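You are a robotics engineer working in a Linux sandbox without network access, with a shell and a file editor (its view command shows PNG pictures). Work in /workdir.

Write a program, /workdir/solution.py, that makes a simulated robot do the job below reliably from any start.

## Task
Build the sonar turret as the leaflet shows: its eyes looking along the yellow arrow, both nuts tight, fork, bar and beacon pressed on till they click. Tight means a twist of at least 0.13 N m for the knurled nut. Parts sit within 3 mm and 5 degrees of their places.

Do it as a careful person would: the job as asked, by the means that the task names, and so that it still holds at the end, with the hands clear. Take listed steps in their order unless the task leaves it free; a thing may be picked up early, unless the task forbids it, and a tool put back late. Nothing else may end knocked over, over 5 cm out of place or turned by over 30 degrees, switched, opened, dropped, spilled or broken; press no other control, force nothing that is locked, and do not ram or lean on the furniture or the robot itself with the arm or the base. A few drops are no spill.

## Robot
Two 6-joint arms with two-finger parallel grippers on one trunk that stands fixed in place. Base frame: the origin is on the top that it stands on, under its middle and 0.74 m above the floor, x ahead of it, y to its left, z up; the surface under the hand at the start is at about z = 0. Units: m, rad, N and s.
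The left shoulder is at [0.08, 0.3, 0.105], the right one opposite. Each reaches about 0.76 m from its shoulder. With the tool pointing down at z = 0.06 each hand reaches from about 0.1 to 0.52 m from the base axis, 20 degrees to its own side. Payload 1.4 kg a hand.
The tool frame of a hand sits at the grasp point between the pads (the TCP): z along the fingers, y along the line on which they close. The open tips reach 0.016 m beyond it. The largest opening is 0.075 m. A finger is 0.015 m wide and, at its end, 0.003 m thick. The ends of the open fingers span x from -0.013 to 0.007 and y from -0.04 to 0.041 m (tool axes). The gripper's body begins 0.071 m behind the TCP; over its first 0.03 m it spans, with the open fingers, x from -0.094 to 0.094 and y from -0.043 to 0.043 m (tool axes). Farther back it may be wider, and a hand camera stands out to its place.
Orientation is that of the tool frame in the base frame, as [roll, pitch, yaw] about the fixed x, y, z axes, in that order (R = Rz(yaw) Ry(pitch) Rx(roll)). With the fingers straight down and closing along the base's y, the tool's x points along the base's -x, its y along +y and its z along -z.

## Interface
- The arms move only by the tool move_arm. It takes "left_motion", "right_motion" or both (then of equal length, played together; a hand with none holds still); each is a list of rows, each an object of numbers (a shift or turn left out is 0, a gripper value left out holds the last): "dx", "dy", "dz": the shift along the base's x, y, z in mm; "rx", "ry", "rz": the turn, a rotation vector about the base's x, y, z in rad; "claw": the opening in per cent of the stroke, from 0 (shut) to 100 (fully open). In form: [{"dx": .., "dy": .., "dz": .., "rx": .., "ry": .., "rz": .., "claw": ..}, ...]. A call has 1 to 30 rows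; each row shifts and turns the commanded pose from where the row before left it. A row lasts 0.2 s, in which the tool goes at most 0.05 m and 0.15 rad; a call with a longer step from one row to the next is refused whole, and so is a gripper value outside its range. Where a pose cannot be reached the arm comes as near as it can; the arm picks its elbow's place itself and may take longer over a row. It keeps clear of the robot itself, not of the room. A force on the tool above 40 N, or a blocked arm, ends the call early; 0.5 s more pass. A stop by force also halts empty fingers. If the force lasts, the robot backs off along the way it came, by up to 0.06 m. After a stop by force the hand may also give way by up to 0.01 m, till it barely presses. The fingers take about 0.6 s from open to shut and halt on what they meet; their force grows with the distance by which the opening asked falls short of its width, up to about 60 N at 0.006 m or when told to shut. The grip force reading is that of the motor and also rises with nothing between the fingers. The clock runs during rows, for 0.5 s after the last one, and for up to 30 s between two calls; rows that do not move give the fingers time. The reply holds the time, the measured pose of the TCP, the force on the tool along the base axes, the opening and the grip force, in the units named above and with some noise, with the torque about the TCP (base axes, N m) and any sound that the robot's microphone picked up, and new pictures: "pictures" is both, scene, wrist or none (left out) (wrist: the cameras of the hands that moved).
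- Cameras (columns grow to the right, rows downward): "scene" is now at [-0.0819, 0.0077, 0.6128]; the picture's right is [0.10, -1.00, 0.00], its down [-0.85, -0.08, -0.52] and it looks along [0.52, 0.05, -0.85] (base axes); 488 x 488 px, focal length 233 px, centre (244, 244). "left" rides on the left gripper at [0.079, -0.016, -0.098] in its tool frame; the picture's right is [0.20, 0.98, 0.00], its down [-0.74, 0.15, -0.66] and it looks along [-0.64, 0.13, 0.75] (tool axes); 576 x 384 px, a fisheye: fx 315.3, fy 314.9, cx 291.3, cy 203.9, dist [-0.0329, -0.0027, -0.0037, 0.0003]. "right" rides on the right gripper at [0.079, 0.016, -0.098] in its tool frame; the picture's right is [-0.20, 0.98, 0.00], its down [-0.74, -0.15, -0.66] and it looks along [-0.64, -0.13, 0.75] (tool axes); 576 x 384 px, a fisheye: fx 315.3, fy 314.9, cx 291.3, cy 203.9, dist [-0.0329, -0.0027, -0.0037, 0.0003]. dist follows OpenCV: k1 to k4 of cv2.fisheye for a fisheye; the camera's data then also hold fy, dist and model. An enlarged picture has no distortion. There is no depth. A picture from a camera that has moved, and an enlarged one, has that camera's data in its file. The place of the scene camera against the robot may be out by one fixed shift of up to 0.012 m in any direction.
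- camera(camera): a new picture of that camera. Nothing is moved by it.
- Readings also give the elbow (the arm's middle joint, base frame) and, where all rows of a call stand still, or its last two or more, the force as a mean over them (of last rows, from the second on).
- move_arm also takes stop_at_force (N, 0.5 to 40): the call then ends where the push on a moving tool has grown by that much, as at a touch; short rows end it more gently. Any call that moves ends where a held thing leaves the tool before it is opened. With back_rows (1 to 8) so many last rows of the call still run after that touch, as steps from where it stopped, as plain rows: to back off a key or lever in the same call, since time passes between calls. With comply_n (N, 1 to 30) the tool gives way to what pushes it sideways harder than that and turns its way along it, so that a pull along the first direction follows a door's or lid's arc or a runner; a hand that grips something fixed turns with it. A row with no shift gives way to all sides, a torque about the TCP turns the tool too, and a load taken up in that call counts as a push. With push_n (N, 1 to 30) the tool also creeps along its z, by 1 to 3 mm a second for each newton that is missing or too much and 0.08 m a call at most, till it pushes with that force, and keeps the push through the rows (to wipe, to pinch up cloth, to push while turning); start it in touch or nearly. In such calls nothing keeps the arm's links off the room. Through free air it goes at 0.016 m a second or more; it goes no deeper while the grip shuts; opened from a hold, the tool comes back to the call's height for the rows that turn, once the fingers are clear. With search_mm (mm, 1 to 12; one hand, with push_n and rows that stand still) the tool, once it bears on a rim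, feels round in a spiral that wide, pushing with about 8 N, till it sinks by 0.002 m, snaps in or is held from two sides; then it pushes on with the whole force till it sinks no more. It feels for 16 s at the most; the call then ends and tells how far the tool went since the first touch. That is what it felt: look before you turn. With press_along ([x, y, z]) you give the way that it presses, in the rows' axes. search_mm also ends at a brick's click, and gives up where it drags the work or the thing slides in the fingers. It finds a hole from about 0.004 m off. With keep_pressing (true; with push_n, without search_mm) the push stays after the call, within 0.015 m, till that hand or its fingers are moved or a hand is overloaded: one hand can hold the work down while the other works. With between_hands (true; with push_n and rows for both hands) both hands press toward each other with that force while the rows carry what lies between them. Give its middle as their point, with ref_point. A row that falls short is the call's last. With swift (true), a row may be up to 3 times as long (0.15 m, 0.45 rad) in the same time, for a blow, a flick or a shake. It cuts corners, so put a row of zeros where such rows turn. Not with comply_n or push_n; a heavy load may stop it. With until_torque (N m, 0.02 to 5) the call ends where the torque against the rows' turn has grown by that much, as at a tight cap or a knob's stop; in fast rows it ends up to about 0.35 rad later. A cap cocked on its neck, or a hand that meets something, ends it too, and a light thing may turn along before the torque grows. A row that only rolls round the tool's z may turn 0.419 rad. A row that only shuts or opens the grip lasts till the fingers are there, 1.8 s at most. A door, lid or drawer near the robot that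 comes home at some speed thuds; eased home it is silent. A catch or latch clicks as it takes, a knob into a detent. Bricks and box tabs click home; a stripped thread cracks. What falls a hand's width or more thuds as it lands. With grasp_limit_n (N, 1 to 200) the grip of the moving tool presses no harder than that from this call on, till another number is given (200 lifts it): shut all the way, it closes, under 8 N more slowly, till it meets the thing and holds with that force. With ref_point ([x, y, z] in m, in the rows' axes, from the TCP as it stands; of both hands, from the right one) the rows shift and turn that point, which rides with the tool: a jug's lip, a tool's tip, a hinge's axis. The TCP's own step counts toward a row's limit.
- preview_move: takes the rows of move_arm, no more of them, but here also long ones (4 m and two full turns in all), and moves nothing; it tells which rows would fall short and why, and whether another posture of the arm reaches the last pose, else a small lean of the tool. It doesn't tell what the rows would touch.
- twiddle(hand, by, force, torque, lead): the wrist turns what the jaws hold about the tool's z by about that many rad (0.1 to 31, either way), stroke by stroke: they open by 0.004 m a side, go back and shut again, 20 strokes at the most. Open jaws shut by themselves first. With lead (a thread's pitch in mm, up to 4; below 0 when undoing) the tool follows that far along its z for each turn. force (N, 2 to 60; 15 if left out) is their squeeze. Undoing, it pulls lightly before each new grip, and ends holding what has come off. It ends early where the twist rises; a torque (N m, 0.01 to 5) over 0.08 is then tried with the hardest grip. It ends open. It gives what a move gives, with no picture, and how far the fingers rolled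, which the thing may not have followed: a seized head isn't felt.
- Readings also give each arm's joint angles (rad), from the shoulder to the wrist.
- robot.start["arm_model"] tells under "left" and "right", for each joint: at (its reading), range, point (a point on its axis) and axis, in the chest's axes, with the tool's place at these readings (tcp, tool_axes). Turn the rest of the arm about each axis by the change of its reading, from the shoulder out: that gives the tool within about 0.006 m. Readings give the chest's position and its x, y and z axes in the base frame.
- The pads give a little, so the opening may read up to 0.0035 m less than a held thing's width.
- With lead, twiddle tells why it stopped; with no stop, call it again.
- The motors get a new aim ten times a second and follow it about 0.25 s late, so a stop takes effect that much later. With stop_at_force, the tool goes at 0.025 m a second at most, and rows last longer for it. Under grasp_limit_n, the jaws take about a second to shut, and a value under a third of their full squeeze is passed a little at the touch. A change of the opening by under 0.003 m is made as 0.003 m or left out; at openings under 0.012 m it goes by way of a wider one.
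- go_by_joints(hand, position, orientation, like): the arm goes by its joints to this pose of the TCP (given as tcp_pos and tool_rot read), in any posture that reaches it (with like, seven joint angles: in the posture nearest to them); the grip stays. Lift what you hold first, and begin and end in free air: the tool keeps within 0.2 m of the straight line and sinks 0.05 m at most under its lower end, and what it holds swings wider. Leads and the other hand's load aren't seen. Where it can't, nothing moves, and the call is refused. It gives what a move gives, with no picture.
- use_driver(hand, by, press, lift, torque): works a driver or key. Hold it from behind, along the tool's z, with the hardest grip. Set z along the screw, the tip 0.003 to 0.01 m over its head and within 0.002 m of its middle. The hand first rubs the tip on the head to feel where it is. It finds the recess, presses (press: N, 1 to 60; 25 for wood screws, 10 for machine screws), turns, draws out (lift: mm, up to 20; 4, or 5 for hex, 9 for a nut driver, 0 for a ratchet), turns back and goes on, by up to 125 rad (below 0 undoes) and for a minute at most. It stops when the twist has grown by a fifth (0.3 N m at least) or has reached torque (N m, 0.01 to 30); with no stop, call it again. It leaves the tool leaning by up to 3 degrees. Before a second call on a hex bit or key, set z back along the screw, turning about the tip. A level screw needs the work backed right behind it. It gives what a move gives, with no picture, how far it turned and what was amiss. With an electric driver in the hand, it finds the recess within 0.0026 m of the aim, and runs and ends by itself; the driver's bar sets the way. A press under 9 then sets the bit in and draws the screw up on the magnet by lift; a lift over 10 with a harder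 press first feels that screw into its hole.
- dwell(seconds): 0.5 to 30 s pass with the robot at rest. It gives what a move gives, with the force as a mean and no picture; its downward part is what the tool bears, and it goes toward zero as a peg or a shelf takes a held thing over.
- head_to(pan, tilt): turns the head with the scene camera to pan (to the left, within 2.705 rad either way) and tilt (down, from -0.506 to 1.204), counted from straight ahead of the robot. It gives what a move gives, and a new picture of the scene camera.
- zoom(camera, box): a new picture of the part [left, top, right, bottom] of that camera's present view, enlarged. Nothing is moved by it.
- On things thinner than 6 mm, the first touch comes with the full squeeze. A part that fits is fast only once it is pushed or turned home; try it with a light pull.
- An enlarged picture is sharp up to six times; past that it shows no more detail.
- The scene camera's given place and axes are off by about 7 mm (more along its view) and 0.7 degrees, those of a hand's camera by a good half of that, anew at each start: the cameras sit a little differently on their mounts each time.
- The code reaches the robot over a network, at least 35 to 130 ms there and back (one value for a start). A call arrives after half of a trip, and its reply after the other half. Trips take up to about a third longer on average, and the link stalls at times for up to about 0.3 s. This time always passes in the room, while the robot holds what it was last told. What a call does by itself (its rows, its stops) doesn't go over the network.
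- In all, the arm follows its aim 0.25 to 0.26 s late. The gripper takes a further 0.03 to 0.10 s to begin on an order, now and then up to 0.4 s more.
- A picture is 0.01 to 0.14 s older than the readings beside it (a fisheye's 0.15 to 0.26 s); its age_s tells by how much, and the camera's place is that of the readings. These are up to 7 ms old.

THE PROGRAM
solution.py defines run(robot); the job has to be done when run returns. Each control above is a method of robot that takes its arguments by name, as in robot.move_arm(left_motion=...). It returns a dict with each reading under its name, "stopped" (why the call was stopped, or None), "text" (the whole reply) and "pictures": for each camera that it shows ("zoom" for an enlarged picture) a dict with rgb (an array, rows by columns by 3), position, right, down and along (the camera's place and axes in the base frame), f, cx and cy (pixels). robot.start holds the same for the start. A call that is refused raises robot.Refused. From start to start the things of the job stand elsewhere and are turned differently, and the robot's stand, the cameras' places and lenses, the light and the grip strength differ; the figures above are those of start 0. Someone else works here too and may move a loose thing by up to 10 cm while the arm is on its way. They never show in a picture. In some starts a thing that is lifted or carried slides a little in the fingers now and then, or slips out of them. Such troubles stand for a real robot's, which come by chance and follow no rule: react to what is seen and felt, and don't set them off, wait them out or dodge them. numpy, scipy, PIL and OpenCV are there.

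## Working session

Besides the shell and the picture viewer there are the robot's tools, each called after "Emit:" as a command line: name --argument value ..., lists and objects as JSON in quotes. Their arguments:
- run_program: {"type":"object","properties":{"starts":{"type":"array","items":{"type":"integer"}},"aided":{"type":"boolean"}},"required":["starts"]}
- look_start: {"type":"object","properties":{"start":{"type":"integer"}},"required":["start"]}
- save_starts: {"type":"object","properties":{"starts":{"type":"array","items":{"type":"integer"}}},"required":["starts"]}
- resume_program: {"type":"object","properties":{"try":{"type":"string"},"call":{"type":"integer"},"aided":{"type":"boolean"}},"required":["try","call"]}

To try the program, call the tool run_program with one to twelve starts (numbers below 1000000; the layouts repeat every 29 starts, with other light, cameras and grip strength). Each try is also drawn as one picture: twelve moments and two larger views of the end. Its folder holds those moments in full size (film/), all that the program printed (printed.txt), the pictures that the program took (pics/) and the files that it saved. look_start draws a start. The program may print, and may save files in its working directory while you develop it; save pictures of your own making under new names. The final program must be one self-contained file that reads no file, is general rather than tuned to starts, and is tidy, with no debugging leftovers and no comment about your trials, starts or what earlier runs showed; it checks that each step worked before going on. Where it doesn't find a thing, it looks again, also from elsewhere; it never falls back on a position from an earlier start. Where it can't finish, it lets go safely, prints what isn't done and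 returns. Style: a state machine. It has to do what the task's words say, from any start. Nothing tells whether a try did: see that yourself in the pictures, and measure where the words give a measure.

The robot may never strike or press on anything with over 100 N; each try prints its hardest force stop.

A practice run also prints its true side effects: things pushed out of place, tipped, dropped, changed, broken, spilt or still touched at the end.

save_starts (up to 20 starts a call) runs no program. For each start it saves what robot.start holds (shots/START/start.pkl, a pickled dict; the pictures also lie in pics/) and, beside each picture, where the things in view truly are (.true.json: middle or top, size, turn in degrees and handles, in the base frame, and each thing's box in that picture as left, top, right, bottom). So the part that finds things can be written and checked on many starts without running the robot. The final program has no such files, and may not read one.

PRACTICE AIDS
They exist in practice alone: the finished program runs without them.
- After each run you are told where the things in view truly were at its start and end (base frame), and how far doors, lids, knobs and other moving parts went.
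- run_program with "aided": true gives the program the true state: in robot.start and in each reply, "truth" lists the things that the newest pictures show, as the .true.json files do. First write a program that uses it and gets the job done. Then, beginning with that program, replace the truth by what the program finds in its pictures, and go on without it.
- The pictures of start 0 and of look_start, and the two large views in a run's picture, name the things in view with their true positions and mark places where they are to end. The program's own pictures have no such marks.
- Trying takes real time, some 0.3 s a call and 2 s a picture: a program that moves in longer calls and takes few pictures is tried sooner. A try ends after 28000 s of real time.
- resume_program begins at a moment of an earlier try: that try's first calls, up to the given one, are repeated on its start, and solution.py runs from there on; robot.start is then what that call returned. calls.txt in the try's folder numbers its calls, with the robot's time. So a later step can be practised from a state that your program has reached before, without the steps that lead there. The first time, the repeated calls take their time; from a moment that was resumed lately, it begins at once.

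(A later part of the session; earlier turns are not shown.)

View /workdir/pics/m.png

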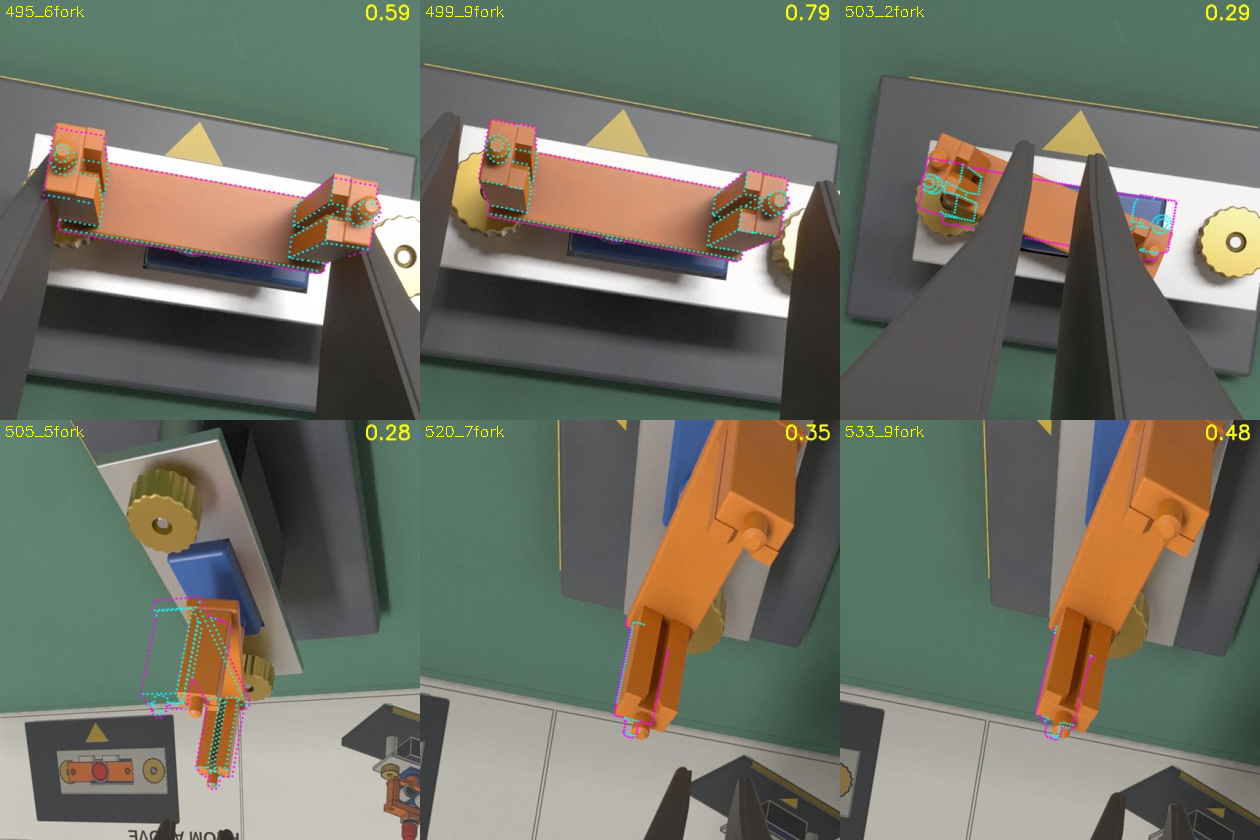

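```bash
cd /workdir; wc -l dev/p*.py
```

```text
    94 dev/p1_geom.py
   125 dev/p2_shape.py
    92 dev/p3_parts.py
   203 dev/p4_vision.py
    55 dev/p5_kin.py
   232 dev/p6_find.py
   105 dev/p7_belief.py
   233 dev/p8_robot.py
   363 dev/p9_plan.py
   291 dev/pa_bench.py
   263 dev/pb_hands.py
   332 dev/pc_job.py
     9 dev/plot.py
  2397 total
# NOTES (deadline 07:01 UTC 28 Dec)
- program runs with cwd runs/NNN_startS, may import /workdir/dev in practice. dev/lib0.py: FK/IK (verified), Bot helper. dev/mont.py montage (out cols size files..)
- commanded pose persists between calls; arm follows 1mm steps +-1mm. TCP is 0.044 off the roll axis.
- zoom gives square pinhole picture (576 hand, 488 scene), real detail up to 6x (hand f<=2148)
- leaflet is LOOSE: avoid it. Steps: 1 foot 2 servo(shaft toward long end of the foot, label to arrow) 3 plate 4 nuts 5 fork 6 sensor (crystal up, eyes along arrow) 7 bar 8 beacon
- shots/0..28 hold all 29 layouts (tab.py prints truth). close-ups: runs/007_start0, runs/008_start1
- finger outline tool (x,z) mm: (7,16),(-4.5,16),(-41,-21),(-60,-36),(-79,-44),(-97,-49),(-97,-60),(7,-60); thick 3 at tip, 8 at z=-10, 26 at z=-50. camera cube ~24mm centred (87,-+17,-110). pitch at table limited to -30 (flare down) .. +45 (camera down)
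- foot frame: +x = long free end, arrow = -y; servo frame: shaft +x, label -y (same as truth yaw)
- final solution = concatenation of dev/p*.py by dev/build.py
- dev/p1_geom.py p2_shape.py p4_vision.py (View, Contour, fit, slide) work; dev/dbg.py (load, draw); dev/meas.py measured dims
foot {'h': 10.19, 'b': 1.62, 'px': -10.08, 'ax': -0.01, 'aw': 11.23, 'ay0': 23.96, 'ay1': 39.03, 'sx': 60.24, 'sy': 0.18, 's0': 1.31, 's1': 8.85, 'ox': 23.67, 'oy': 13.6, 'ix': 20.83, 'iy': 10.72, 'ph': 32.12, 'pd': 40.16, 'pr': 5.99, 'pz': 41.0, 'sr': 2.5, 'c': 1.0, 'top': 56.24, 'cw': 0.98} [0.77, 0.85, 0.79, 0.79]
servo {'h': 36.67, 'b': 1.38, 'lx': 15.01, 'l0': 6.76, 'l1': 18.76, 'hx': 23.98, 'hy': 4.99, 'hr': 2.04, 'fx': 27.0, 'fy': 9.45, 'f0': 26.32, 'f1': 28.71, 'sx': 9.98, 'br': 6.9, 'bh': 38.98, 'sr': 2.96, 'c': 0.88, 'top': 46.14} [0.9, 0.84, 0.89, 0.87]
plate {'oy': 17.81, 'ix': 20.89, 'iy': 10.74, 'h': 4.1, 'hx': 40.14, 'hr': 3.17} [0.95, 0.65, 0.41, 0.66]
nut {'h': 7.88, 'r2': 9.47, 'hr': 2.84} [0.67, 0.64, 0.66, 0.63]
bar {'y': 8.06, 'h': 8.0, 'b': 0.64, 'hx': 26.31, 'hr': 2.34, 'bx': 7.52, 'by': 7.49, 'top': 16.12, 's': 4.24, 's2': 3.27} [0.91, 0.88, 0.61]
beacon {'pr': 3.03, 'c': 0.69, 'z0': 5.59, 'z1': 11.62, 'r0': 8.49, 'r1': 8.25, 'z2': 23.85, 'r2': 6.53, 'z3': 28.26, 'r3': 2.85, 'z4': 30.42, 'top': 30.85} [0.9, 0.91, 0.9]
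fork {'hr': 7.01, 'hc': 0.36, 'z0': 9.68, 'z1': 13.79, 'br': 3.18, 'by': 7.84, 'b': 0.93, 'x0': 20.47, 'x1': 23.67, 'x2': 28.94, 'uy': 5.89, 'z2': 41.8, 'px': 26.17, 'pr': 1.96, 'c': 0.91, 'top': 47.34, 'sl': 1.03} [0.86, 0.37, 0.55, 0.77, 0.82, 0.76]
sensor {'t': 0.73, 'h': 27.09, 'kx': 10.96, 'ky': 2.56, 'k0': 8.36, 'k1': 17.14, 'qx': 4.99, 'qy': 2.68, 'q0': 21.29, 'q1': 24.33, 'cx': 11.42, 'cz': 13.02, 'cr': 7.96, 'cl': 12.67, 'mr': 6.59} [0.87, 0.91, 0.62, 0.67, 0.91, 0.9, 0.87, 0.7, 0.79]
```

```bash
cd /workdir; cat dev/pa_bench.py
```

```text
from p9_plan import *


# ---------------------------------------------------------------- the workplace, and looking at it

NAMES = ('foot', 'servo', 'plate', 'nut', 'nut', 'fork', 'sensor', 'bar', 'beacon')
FOUND, CLEAR = 0.5, 0.66

# Round the board, as outlines and heights: the walls, the spools and the sloping leaflet.
KEEP_OUT = [(grid(xs, ys, (0,)), height) for xs, ys, height in (
    ((-0.9, 0.9), (0.32, 0.6), 1.0), ((-0.9, -0.585), (-0.45, 0.6), 1.0), ((0.63, 0.9), (-0.45, 0.6), 1.0),
    ((0.54, 0.65), (-0.45, 0.32), 0.15),
    *(((-0.21, 0.21), (0.135 + h / 2, 0.33), h + 0.01) for h in np.arange(0, 0.27, 0.01)))]
SHIRT = at(-0.5, -0.015)
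WORK_AREA, DESK = ((-0.36, 0.36), (-0.27, 0.17)), ((-0.52, 0.48), (-0.36, 0.28))


class Bench:
    def __init__(self, robot):
        self.link, self.belief = Link(robot), Belief()
        self.room = Frame(self.belief, None, np.eye(4), spreads(0, 0))
        self.stand = Frame(self.belief, self.room, np.eye(4), spreads((15, 15, 1), (0.2, 0.2, 0.8)))
        self.left, self.right = self.arms = [Arm(self.belief, self.stand, self.link, side) for side in BASES]
        self.parts = [Part(self.belief, name) for name in NAMES]
        self.foot = self.parts[0]
        self.board = self.ground = self.scene = self.overlook = None
        self.area, self.boldness = WORK_AREA, 0

    def bodies(self, without=()):
        """What may hide a part."""
        bodies = [(part.shape, part.pose) for part in self.parts if part.known and part not in without]
        return bodies + [(shape, shift(-1.5 * MM * Z) @ self.board) for shape in (BOARD, HOLDERS, RISERS)]

    def surfaces(self, without=()):
        """What a part may lie on."""
        terrain = self.ground.copy()
        for part in self.parts:
            if part.known and part.parent not in self.arms and part not in without:
                terrain.stamp(part.shape, part.pose)
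        return terrain

    def terrain(self, without=()):
        """What the arms have to keep off."""
        terrain, shirt = self.surfaces(without), apply(self.board, SHIRT)
        for outline, height in KEEP_OUT:
            terrain.block(apply(self.board, outline), height)
        wanted_there = any(part.known and norm(part.middle - shirt) < 0.22 for part in self.parts)
        for radius, height in [(0.07, 0.09)] if wanted_there else [(0.16, 0.07), (0.125, 0.135)]:
            terrain.block(shirt + radius * circle(Z, 16), height)
        for base in BASES.values():
            terrain.block(apply(self.stand.pose, base + grid((-0.04, 0.04), (-0.102, 0.102), (0,))), 0.008)
            terrain.block(apply(self.stand.pose, base + 0.052 * circle(Z, 12)), 0.17)
        terrain.block(apply(self.stand.pose, 0.06 * circle(Z, 12)), 0.04)
        terrain.block(apply(self.stand.pose, 0.032 * circle(Z, 12)), 1.0)
        return terrain

    def space(self, without=()):
        """Its margins are less by the boldness (mm) while a part is hard to get at."""
        return Space(self.terrain(without).narrowed(self.boldness))

    # -------- with the scene camera

    def aim_head(self):
        """Turns the head to the board and finds it. The board's level defines the room."""
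        board = outline_board(View(self.link.robot.start['pictures']['scene']))[0]
        for pan in (0.0, 0.5, -0.5) if board is None else (np.arctan2(board[1, 3], board[0, 3] + 0.13), 0.0):
            view = View(self.link('head_to', pan=float(pan), tilt=1.0)['pictures']['scene'])
            board, scale = outline_board(view)
            if board is None or not 0.85 < scale < 1.15:
                continue
            self.scene = view, board
            view = self.overview()
            board, share = level_on_board(view)
            if share > 0.4:
                area = Terrain()
                area.block(apply(board, grid(*WORK_AREA, (0,))), 1)
                self.board, self.overlook, self.ground = board, view.T, Terrain(usable=area.heights > 0)
                for shape in (BOARD, HOLDERS, RISERS):
                    self.ground.stamp(shape, board)
                return view
        raise Trouble('the parts board is not to be seen')

    def overview(self):
        view, board = self.scene
        boxes = tile_boxes(view, apply(board, grid(*self.area, (0,))))
        tiles = [self.link('zoom', camera='scene', box=box)['pictures']['zoom'] for box in boxes]
        return View(stitch(tiles), self.overlook)

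    def may_lie_at(self, point):
        x, y, _ = apply(inv(self.board), point)
        return self.area[0][0] - 0.06 < x < self.area[0][1] + 0.06 and -0.4 < y < (0.15 if abs(x) < 0.24 else 0.3)

    def find(self, view, parts, doubt, hidden=(), ground=None):
        """Looks in a view for parts that are lost or may have moved. Gives those that it finds."""
        known = [(part.shape, part.pose) for part in self.parts if part.known and part not in parts]
        known += [(HOLDERS, self.board), *hidden]
        found = []
        for name, T, _ in detect(view, [part.name for part in parts], ground or self.ground, known, self.may_lie_at):
            middle = apply(T, SHAPES[name].centre)
            part = min((part for part in parts if part.name == name and part not in found),
                       key=lambda part: norm(part.middle - middle) if part.known else 0.02)
            if any(other.parent is part for other in self.parts):
                T = min((T @ twin for twin in part.kind.twins), key=lambda T: part.kind.turn_from(T, part.pose))
            if not part.known or norm(part.middle - middle) > 8 * MM:
                part.put(self.room, T, doubt)
            found.append(part)
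        return found

    def survey(self, view):
        """Brings the places of the foot and of all loose parts up to date."""
        foot = self.foot
        if not foot.known or colour_agreement(foot.kind, view, foot.pose, self.bodies([foot])) < 0.45:
            self.find(view, [foot], spreads(1.5, 3))
        self.find(view, [part for part in self.parts[1:] if part.parent in (None, self.room)], spreads(2, 4))
        if lost := [part for part in self.parts[1:] if not part.parent]:
            self.find(view, lost, spreads(4, 10), ground=self.surfaces())

    # -------- with a hand's camera

    def match(self, arm, view, thing, extra=0.0, starts=None):
        """Fits a part or the fingers to a hand's view, near where they are believed to be."""
        view.T = arm.camera.pose
        others = self.bodies([thing]) + ([] if thing is arm.fingers else [(arm.fingers.shape, arm.pose)])
        doubt = self.belief.doubt(arm.camera, thing) + extra
        per_mm = view.f * MM / norm(thing.middle - view.T[:3, 3])
        reach = min(3 * np.sqrt(np.linalg.eigvalsh(doubt[:3, :3])[-1]) + MM, 0.05)
        blur = np.sqrt(np.linalg.eigvalsh(doubt[3:, 3:])[-1]) * thing.shape.radius
        first = int(np.clip(per_mm * (0.6 + blur / MM), 4, 14))
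        reaches = [r for r in (first, 9, 6) if r <= first] + [4, 3, 2]
        ray = thing.middle - view.T[:3, 3]
        depths = int(40 * np.sqrt(ray @ doubt[:3, :3] @ ray) / (ray @ ray))
        best = Fit(thing.pose, 0.0, None, None)
        for way, start in itertools.product((reach, 1.5 * MM), [thing.pose] if starts is None else starts):
            if way < reach and best.share > CLEAR:
                break
            poses = [shifted(start, 0.06 * k * ray) for k in range(-depths, depths + 1)]
            for _, T in slide(view, thing.shape, poses, others, way / MM * per_mm, max(1, round(per_mm / 2)))[:3]:
                result = fit(thing.shape, T, view, others, reaches, 4 * doubt + spreads(0.3, 0.5), start)
                best = max(best, result, key=lambda result: result.share)
        return best

    def accept(self, arm, thing, result):
        """Takes a fit into the belief. If it is far from what was believed, the thing has moved."""
        depth = (thing.middle - arm.camera.middle) * (0.002 + 0.15 * MM / thing.shape.radius)
        noise = result.noise + spreads(0.1, 0.25) + block_diag(np.outer(depth, depth), np.zeros((3, 3)))
        if thing is not arm.fingers and thing.kind.is_round:
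            noise[3:, 3:] += np.outer(result.pose[:3, 2], result.pose[:3, 2])
        pivot = shift(thing.pivot)
        if thing is not arm.fingers:
            thing.loosen(spreads(0.1, 0.15))
        error = difference(result.pose @ pivot, thing.pose @ pivot) + result.rest
        surprise = error @ np.linalg.solve(self.belief.doubt(arm.camera, thing) + noise, error)
        if surprise > 12 and thing is not arm.fingers:
            all_round = 5 if surprise > 40 else 0.5
            thing.loosen(np.outer(error, error) * surprise / 12 + spreads(all_round, all_round))
        self.belief.measure(arm.camera, thing, result.pose, noise, result.rest)

    def sight(self, arm, view, thing, extra=0.0):
        result = self.match(arm, view, thing, extra)
        if result.share > FOUND:
            self.accept(arm, thing, result)
        return result.share > FOUND

    def picture(self, arm, things, margin=6 * MM):
        margin += 2 * max(np.sqrt(np.diag(self.belief.doubt(arm.camera, thing))[:3].max()) for thing in things)
        return arm.camera.view(np.vstack([apply(thing.pose, thing.shape.vertices) for thing in things]), margin)

    def look(self, arm, things):
        """One picture of the things; tells for each whether it is where it is believed to be."""
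        view = self.picture(arm, things)
        return [self.sight(arm, view, thing) for thing in things]

    def identify(self, arm, part):
        """Looks at a loose part, which may lie otherwise than believed. Tells whether it was found."""
        for widely in (False, True):
            if widely:
                part.lose()
                if not self.look_round(arm, [part], part.middle):
                    return False
            view = self.picture(arm, [part], 10 * MM)
            result = self.match(arm, view, part, spreads(1.5, 4), [part.pose @ twin for twin in part.kind.twins])
            if result.share > (FOUND if widely else CLEAR):
                if part.kind.turn_from(result.pose, part.pose) > 15 * DEG:
                    part.put(self.room, result.pose, spreads(4, 10))
                self.accept(arm, part, result)
                self.touch_down(part)
                part.examined = True
                return True
        part.lose()
        return False

    def touch_down(self, part):
        """A part whose middle is off the board touches the desk; that tells how the arm errs in height."""
        lowest = apply(part.pose, part.shape.vertices)[:, 2].min()
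        round_it = self.ground.clearances(part.middle * (1, 1, 0) + 6 * MM * circle(Z, 8))
        if abs(lowest) < 15 * MM and round_it.min() > -MM:
            self.belief.measure(self.room, part, shifted(part.pose, -lowest * Z), spreads((500, 500, 1.2), 500))

    def look_round(self, arm, parts, point):
        """Looks for lost parts in a wide picture round a point. Gives those that it finds."""
        view, fingers = arm.camera.view(point[None], 0.2), [(arm.fingers.shape, arm.pose)]
        return (self.find(view, parts, spreads((5, 5, 2), 8), fingers)
                or self.find(view, parts, spreads(5, 10), fingers, self.surfaces()))

    def look_in_hand(self, arm, part):
        """Finds how a part sits in the fingers, where it may have slid or swung."""
        if self.look(arm, [part])[0]:
            return True
        view = self.picture(arm, [part], 15 * MM)
        for angles in (range(-90, 91, 15), range(-8, 9, 4)):
            starts = [turn(angle * DEG * arm.pose[:3, 1], apply(arm.pose, 0.01 * Z)) @ part.pose for angle in angles]
            result = self.match(arm, view, part, spreads(3, 6), starts)
            if result.share > FOUND:
                part.put(arm, result.pose, spreads(2, 5))
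        if result.share > CLEAR:
            self.accept(arm, part, result)
        return result.share > CLEAR

    def vantages(self, arm, space, point, distance, offsets=((0, 0),)):
        """Costs and postures from which a hand's camera sees the point, at offsets from the tool's axis."""
        attitudes = [rot(yaw * Z) @ rot(pitch * Y) @ DOWN
                     for yaw, pitch in grid(range(0, 360, 30), (15, 0, -20, -40)) * DEG]
        tools = np.array([pose(R, point - R @ (*offset, distance)) for offset in offsets for R in attitudes])
        costs = space.costs(arm, shifted(tools, -0.015 * Z), STROKE, 0.015)
        costs += 20 * np.repeat(norm(offsets), len(attitudes))
        sight_lines = point + (apply(tools, arm.camera.local[None, :3, 3]) - point) * np.linspace(0.2, 1, 12)[:, None]
        usable = np.isfinite(costs) & (tools[:, 2, 3] > point[2] + 0.06)
        usable &= space.terrain.clearances(sight_lines).min(1) > 0
        return costs[usable], arm.posture(tools[usable])

    def load(self, arm, sweep=False):
        """Points of the fingertips, with sweep at any opening, and of what they hold, in the tool's frame."""
        held = [apply(part.local, part.shape.skin[::7]) for part in self.parts if part.parent is arm]
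        widths = [arm.width] if held or not sweep else np.linspace(0, STROKE, 6)
        return np.vstack([*gripper_points(np.array([np.eye(4)] * len(widths)), TIPS[::5], widths, 0), *held])

    def rise(self, arm, space, least=0.0):
        """Goes up till it is clear of what is near."""
        arm.glide(space.hover(arm, arm.pose, self.load(arm, True), least), 3 * MM, 0.012, 1)

    def travel(self, arm, space, goal):
        self.rise(arm, space)
        arm.follow(space.path(arm, goal, self.load(arm)))
        for part in self.parts:
            if part.parent is arm:
                part.loosen(spreads(0.7, 1))

    def approach(self, arm, space, T, least=HOVER, opening=None):
        """Goes to a free place over a pose."""
        if opening is not None:
            self.rise(arm, space, 0.0)
            arm.open(opening)
        self.travel(arm, space, arm.posture(space.hover(arm, T, self.load(arm), least)))

    def park(self, arm):
        if not arm.is_at(PARKED):
            self.travel(arm, self.space(), PARKED)

    def calibrate(self, arm, mark):
        """Finds where a hand's camera sits, from its fingers, and how the arm errs, from views of a part."""
        space, visited, sightings = self.space(), [], 0
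        for distance, width in ((0.13, STROKE), (0.1, 0.035), (0.1, 0.06), (0.09, None), (0.12, None), (0.1, None)):
            costs, postures = self.vantages(arm, space, mark.middle, distance)
            if not len(costs) or sightings == 4:
                continue
            novelty = np.min([norm((postures - q) * (1, 1, 1, 2, 1, 1)) for q in visited] or [0], 0)
            self.travel(arm, space, postures[(costs - np.minimum(novelty, 1.5)).argmin()])
            visited.append(arm.q)
            if width:
                arm.open(width)
                tips = arm.fingers.shape.vertices[arm.fingers.shape.vertices[:, 2] > -0.01]
                self.sight(arm, arm.camera.view(apply(arm.pose, tips), 0.01), arm.fingers)
            else:
                arm.move([{}])
            sightings += self.look(arm, [mark])[0]
        return sightings > 1


def tile_boxes(view, corners):
    """Boxes for enlarged pictures that together cover an area of the scene camera's view."""
    outline = cv2.convexHull(view.project(corners).astype(np.float32))
    side = view.size[0] * view.f / 1050
    low, high = np.maximum(outline.min((0, 1)), 0), np.minimum(outline.max((0, 1)), view.size)
    counts = np.minimum(np.ceil((high - low) / (side - 2)), (view.size - 2) // (side - 2)).astype(int)
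    first = np.clip((low + high - counts * (side - 2)) / 2, 0, view.size - counts * (side - 2) - 2)
    boxes = []
    for corner in first + grid(*map(range, counts)) * (side - 2):
        square = cv2.convexHull((corner + side * grid((0, 1), (0, 1))).astype(np.float32))
        if cv2.intersectConvexConvex(outline, square)[0] > 30:
            boxes.append([*corner.tolist(), *(corner + side).tolist()])
    return boxes
```

```bash
cd /workdir; cat dev/pb_hands.py
```

```text
from pa_bench import *


# ---------------------------------------------------------------- the joints of the turret

Push = collections.namedtuple('Push', 'spot opening yaws')

# Ways to feel for an opening: amplitudes along x and y (mm) and about z (degrees), their periods (rows)
# and phases (turns), and the heights over the entry at which the search begins and ends (mm).
Sweep = collections.namedtuple('Sweep', 'amplitudes periods phases heights force')
CIRCLING = Sweep((5, 5, 0), (6, 6, 9), (0.25, 0, 0), (2, -4), 2)
WEAVING = Sweep((3, 5, 1), (13, 5, 8), (0, 0, 0), (0.5, -3.5), 1)
AIMS = ((0, 0), (0.8, 0), (-0.8, 0), (0, 0.8), (0, -0.8), (0.4, 0))


class Joint:
    """Where a part belongs: at the seat, in the frame of its base. Coming from above, it meets the base at
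    the height entry and is let go at the height release. Marks are the parts by which the seat is seen."""

    def __init__(self, title, part, base, seat, entry, release, marks, fastening=None, push=None, sweep=CIRCLING):
        self.title, self.part, self.base, self.marks, self.grips = title, part, base, marks, GRIPS[part.name]
        self.home = self.seat = shift(seat * MM)
        self.entry, self.release = entry * MM, release * MM
        self.fastening, self.push, self.sweep = fastening, push, sweep
        self.done, self.caught, self.shunned = False, False, []

    @property
    def up(self):
        return self.base.pose[:3, 2]

    def place(self, height=0.0):
        return self.base.pose @ shift(height * Z) @ self.seat

    def tool(self, height, x=0.0, y=0.0, yaw=0.0):
        """The pose of the hand that holds the part over its seat, off by x, y (mm) and yaw (degrees)."""
        off = shift(at(x, y) * MM + height * Z) @ self.seat @ turn(yaw * DEG * Z)
        return self.base.pose @ off @ inv(self.part.local)

    def offset(self):
        """How far the part is from its seat, in the base's axes."""
        T = inv(self.base.pose) @ self.part.pose
        if self.part.kind.is_round:
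            return np.r_[T[:3, 3] - self.seat[:3, 3], swing(Z, T[:3, 2])]
        return min((difference(T, seat) for seat in self.grips.variants(self.seat)), key=lambda e: norm(e[3:]))

    def within(self, height):
        """Whether the part stands straight over its seat, lower than the height."""
        e = self.offset()
        return e[2] < height and norm(e[:2]) < 3 * MM and norm(e[3:]) < 6 * DEG

    def is_on(self):
        """Whether the part is in its opening. One that has caught hold there cannot be far off."""
        e = self.offset()
        if self.caught:
            return norm(e[:2]) < 8 * MM and abs(e[2]) < self.entry + 3 * MM
        return self.within(self.entry - 1.5 * MM) and abs(e[5]) < 3.5 * DEG


def leaflet(foot, servo, plate, first_nut, second_nut, fork, sensor, bar, beacon):
    """The joints in the order in which they are made."""
    along, across, any_way = (90, 270), (0, 180), range(0, 360, 30)
    nuts = [Joint(title, nut, foot, at(POCKET_X + s * STUD_SPAN, 0, 45), 11.2, 4.7, [foot, plate], 'screw')
            for title, nut, s in (('the first nut', first_nut, 1), ('the second nut', second_nut, -1))]
    return [Joint('the servo', servo, foot, at(POCKET_X, 0, 12.3), 19.7, 1, [foot],
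                  push=Push(at(-7, 0, 36.6), 2, any_way)),
            Joint('the plate', plate, foot, at(POCKET_X, 0, 41), 15.2, 1, [servo, foot],
                  push=Push(at(0, 0, 4), 26, across)),
            *nuts,
            Joint('the fork', fork, foot, at(0, 0, 51.5), 6.9, 1.5, [foot, servo], 'snap',
                  Push(at(0, 0, 13.8), 10, along)),
            Joint('the sensor', sensor, fork, at(0, 0, 13.8), 28, 17, [servo, fork],
                  push=Push(at(0, 0, 27), 14, along), sweep=WEAVING),
            Joint('the bar', bar, fork, at(0, 0, 41.8), 5.6, 1, [sensor, fork], 'snap',
                  Push(at(0, 0, 8), 26, along)),
            Joint('the beacon', beacon, bar, at(0, 0, 10.4), 5.6, 1, [fork, bar], 'snap',
                  Push(at(0, 0, 30.8), 2, any_way))]


# ---------------------------------------------------------------- what the hands do

NUT_GRIP, NUT_WIDTH, NUT_HEIGHT, OVER_NUT = 50, 19.5 * MM, 22 * MM, 13 * MM
SNUG, TIGHT = 0.14, 0.22
PROOF = (-0.3, 0.0, 0.12, 0.24, 0.36, 0.48)


class Hands(Bench):
    def take(self, arm, part, tool, width):
        """From over a part, takes it with the tool at the pose, and lifts it."""
        hold, up = inv(part.pose) @ tool, way_up(tool)
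        arm.glide(shifted(tool, up * 0.012), 2 * MM, 0.02, 2)
        if not self.look(arm, [part])[0]:
            raise Trouble(f'the {part.name} is no longer seen between the fingers')
        arm.glide(shifted(part.pose @ hold, up * 0.006), 1.5 * MM, 8 * MM, 1)
        if arm.glide(part.pose @ hold, 1 * MM, 8 * MM, 2) > 5 * MM:
            raise Trouble(f'the fingers do not get round the {part.name}')
        arm.shut(GRIPS[part.name].force, width)
        axes = np.kron(np.eye(2), arm.pose[:3, :3])
        part.attach(arm)
        part.loosen(axes @ spreads((0.7, 2, 0.7), (3, 3, 3)) @ axes.T)
        self.belief.measure(arm, part, arm.pose @ inv(hold), axes @ spreads((5, 0.4, 5), (1.5, 10, 1.5)) @ axes.T)
        self.rise(arm, self.space(), 0.02)

    def let_go(self, arm, part, base, T, doubt):
        """Eases off, opens and rises; the part is then believed to be at T."""
        arm.press(arm.pose)
        part.put(base, T, doubt)
        arm.open(arm.width + 8 * MM)
        self.rise(arm, self.space(), 0.02)

    def set_down(self, arm, part, tool, resting):
        self.approach(arm, self.space(), tool, 0.02)
        arm.glide(shifted(tool, 7 * MM * Z), 2 * MM, 0.012, 1)
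        arm.press(shifted(tool, -3 * MM * Z))
        self.let_go(arm, part, self.room, resting, spreads((4, 4, 1), (3, 3, 8)))

    def put_away(self, arm, part):
        """Lays a part down on a free spot as it hangs, and gives it up for lost."""
        space = self.space()
        low = apply(arm.pose, self.load(arm))[:, 2].min()
        spots = free_spots(space.terrain, part.shape.radius + 0.012, [arm], 4)
        tools = np.array([turn(yaw * Z, spot) @ shifted(arm.pose, spot + 4 * MM * Z - (*part.middle[:2], low))
                          for spot in spots for yaw in np.arange(-3, 4) * 30 * DEG]).reshape(-1, 4, 4)
        costs = space.costs(arm, tools, arm.width, GAP / 2) if len(tools) else [np.inf]
        if np.isinf(min(costs)):
            raise Trouble(f'there is no place to lay the {part.name} down')
        self.set_down(arm, part, tools[np.argmin(costs)], tools[np.argmin(costs)] @ part.local)

    def shove(self, arm, part, start, end):
        """From over the start, brings the shut fingertips down behind a part and moves it along."""
        way = difference(end, start)[:3]
        arm.glide(shifted(start, way_up(start) * 0.015), 2 * MM, 0.02, 2)
        arm.glide(start, 1.5 * MM, 8 * MM, 2)
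        part.put(self.room, shifted(part.pose, way - unit(way) * SHOVE_GAP / 2), spreads((6, 6, 1), (3, 3, 15)))
        arm.glide(end, pace=6 * MM, tries=1)
        arm.glide(shifted(end, -unit(way) * SHOVE_GAP / 2), tries=1)
        self.rise(arm, self.space(), 0.03)

    def inspect(self, arm, joint):
        """Looks at a part and its seat, and for the foot if that has slid. Tells whether the part was seen."""
        for _ in range(2):
            view = self.picture(arm, [joint.part, joint.marks[-1]], 3 * MM)
            if any([self.sight(arm, view, mark) for mark in joint.marks]):
                return self.sight(arm, view, joint.part)
            self.foot.loosen(spreads((8, 8, 0.5), (0.5, 0.5, 6)))
            self.look(arm, [self.foot])
        self.foot.lose()
        raise Trouble('the foot is not where it was')

    def wiggle(self, arm, joint, sweep, heights, aim=(0, 0), size=1.0, rows=27):
        """Sinks the held part from one height to another while it sways about the aim."""
        count = np.arange(rows)[:, None]
        fade = np.minimum(1, np.minimum((count + 1) / 2, (rows - 1 - count) / 3))
        sways = size * fade * sweep.amplitudes * np.sin(2 * np.pi * (count / sweep.periods + sweep.phases))
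        poses = [joint.tool(height, *(sway + (*aim, 0))) for height, sway in zip(np.linspace(*heights, rows), sways)]
        arm.trace(poses, -sweep.force * np.linspace(0, 1, rows)[:, None] ** 2 * joint.up, joint.part.pose[:3, 3])

    def offer(self, arm, joint):
        """Feels the held part into its opening, and lowers it to where it is let go."""
        for aim, lenience in zip(AIMS, itertools.count(0, 0.2 * MM)):
            arm.glide(joint.tool(joint.entry + 9 * MM), 2 * MM, 8 * MM, 1)
            if not self.inspect(arm, joint):
                raise Trouble(f'{joint.title} is not seen in the fingers')
            arm.glide(joint.tool(joint.entry + 4 * MM, *aim), 0.7 * MM, 8 * MM, 2)
            self.wiggle(arm, joint, joint.sweep, joint.entry + np.array(joint.sweep.heights) * MM, aim)
            self.inspect(arm, joint)
            if joint.within(joint.entry - 2.5 * MM + lenience):
                for size in (0.3, 0.7):
                    if not joint.within(joint.release + 1.5 * MM):
                        self.wiggle(arm, joint, joint.sweep, (joint.offset()[2], joint.release), size=size, rows=12)
                if joint.within(joint.release + 3 * MM + lenience):
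                    return
            arm.press(joint.tool(joint.entry + 9 * MM))
            arm.command = arm.read_pose
        raise Trouble(f'{joint.title} does not go in')

    def push(self, arm, joint, forces):
        """Presses a part toward its seat with the fingertips, harder and harder until it snaps.
        The wrist stands right over the spot, where it does not give way."""
        part, (spot, opening, yaws), space = joint.part, joint.push, self.space()
        tools = []
        for yaw, pitch in grid(yaws, range(-20, 21, 5)) * DEG:
            corner = FINGER[0, 1 if pitch > 0 else 2] if pitch and not part.kind.is_round else FINGER[0, 1:3].mean()
            R = rot(yaw * Z) @ DOWN @ rot(-pitch * Y)
            tools.append(pose(R, (spot - R @ at(corner, 0, FINGER[0, 0])) * MM))
        poses = part.pose @ np.array(tools)
        costs = space.costs(arm, shifted(poses, 4 * MM * joint.up), opening * MM, 0, 0.015)
        for i in np.flatnonzero(np.isfinite(costs)):
            J = jacobian(arm.skeleton(arm.posture(poses[i])), apply(part.pose, spot * MM))
            costs[i] += 40 * norm(joint.up @ J[:3, 3:])
        if np.isinf(costs.min()):
            raise Trouble(f'{joint.title} cannot be pressed on')
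        tool, snaps = tools[costs.argmin()], self.link.snaps
        self.approach(arm, space, part.pose @ tool, 0.015, opening * MM)
        if not self.inspect(arm, joint):
            raise Trouble(f'{joint.title} is not seen on its seat')
        target = part.pose @ tool
        arm.glide(shifted(target, 4 * MM * joint.up), 1 * MM, 0.01)
        try:
            for force in forces:
                arm.press(target, -force * joint.up, apply(part.pose, spot * MM), 5 * MM)
                if self.link.snaps > snaps:
                    break
                if norm(difference(arm.pose, target)[:3]) > 9 * MM:
                    raise Trouble(f'the fingers slid off {joint.title}')
        finally:
            joint.caught = self.link.snaps > snaps
            arm.press(shifted(target, 3 * MM * joint.up), pace=0.01)
        self.rise(arm, space, 0.02)

    def screw(self, arm, joint):
        """Turns a nut down stroke by stroke until it withstands the twist. Gives the twist (N m).
        Once it feels snug, a short stroke about the wrist's middle, where the twist reads best, proves it."""
        upright = joint.base.pose @ shift(joint.home[:3, 3] + NUT_HEIGHT * Z) @ pose(DOWN)
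        spin, space = -arm.posture(upright)[5], self.space([joint.part])

        def tools(*angles, lift=0.0):
            axis = joint.base.pose @ shift(joint.home[:3, 3] + (NUT_HEIGHT + lift) * Z) @ pose(DOWN)
            return np.array([axis @ turn((spin + angle) * Z) @ shift(-1.1 * MM * X) for angle in angles])

        def twist(start, end, **options):
            poses = tools(*np.linspace(start, end, int(abs(end - start) / 0.13) + 2)[1:])
            reply = arm.trace(poses, [-2 * joint.up] * len(poses), joint.part.middle, **options)
            return reply[arm.side + '_ft_torque'] @ joint.up

        def runs_free():
            try:
                if twist(first, 0.0, until_torque=TIGHT) > SNUG:
                    return False
                twist(0.0, last, until_torque=TIGHT)
            except Trouble:
                return False
            return True

        angles = np.arange(-18, 19) / 10
        blocked = angles[np.isinf(space.costs(arm, tools(*angles, lift=4 * MM), NUT_WIDTH, 4 * MM, 0.015))]
        first = max(blocked[blocked <= 0], default=-1.9) + 0.1
        last = min(blocked[blocked >= 0], default=1.9) - 0.1
        if first > PROOF[0] or last < PROOF[-1]:
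            raise Trouble(f'there is no room to turn {joint.title}')
        self.approach(arm, self.space(), tools(first)[0], 0.015, NUT_WIDTH + 9 * MM)
        snug = False
        for _ in range(int(80 / (last - first))):
            if not self.inspect(arm, joint):
                raise Trouble(f'{joint.title} is not seen on its stud')
            start = PROOF[0] if snug else first
            arm.glide(tools(start, lift=OVER_NUT)[0], 2.5 * MM, 8 * MM, 2)
            if arm.glide(tools(start)[0], 1.2 * MM, 8 * MM, 2) > 4 * MM:
                raise Trouble(f'the fingers do not get round {joint.title}')
            arm.shut(NUT_GRIP, NUT_WIDTH)
            joint.caught = True
            twists = [twist(start, end) for start, end in zip(PROOF, PROOF[1:])] if snug else [0.0]
            snug = not snug and not runs_free()
            arm.press(arm.pose)
            arm.open(NUT_WIDTH + 9 * MM)
            joint.part.loosen(spreads((0, 0, 0.7), 0))
            if max(twists) > TIGHT and np.median(twists) > SNUG:
                self.rise(arm, self.space(), 0.02)
                return max(twists)
            now, start = -difference(arm.pose, tools(0)[0])[3:] @ joint.up, PROOF[0] if snug else first
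            way_back = tools(now, now, *np.linspace(now, start, int(abs(now - start) / 0.14) + 2), lift=OVER_NUT)
            arm.trace(way_back, np.zeros((len(way_back), 3)), ORIGIN)
            arm.command = arm.read_pose
        raise Trouble(f'{joint.title} does not get tight')
```

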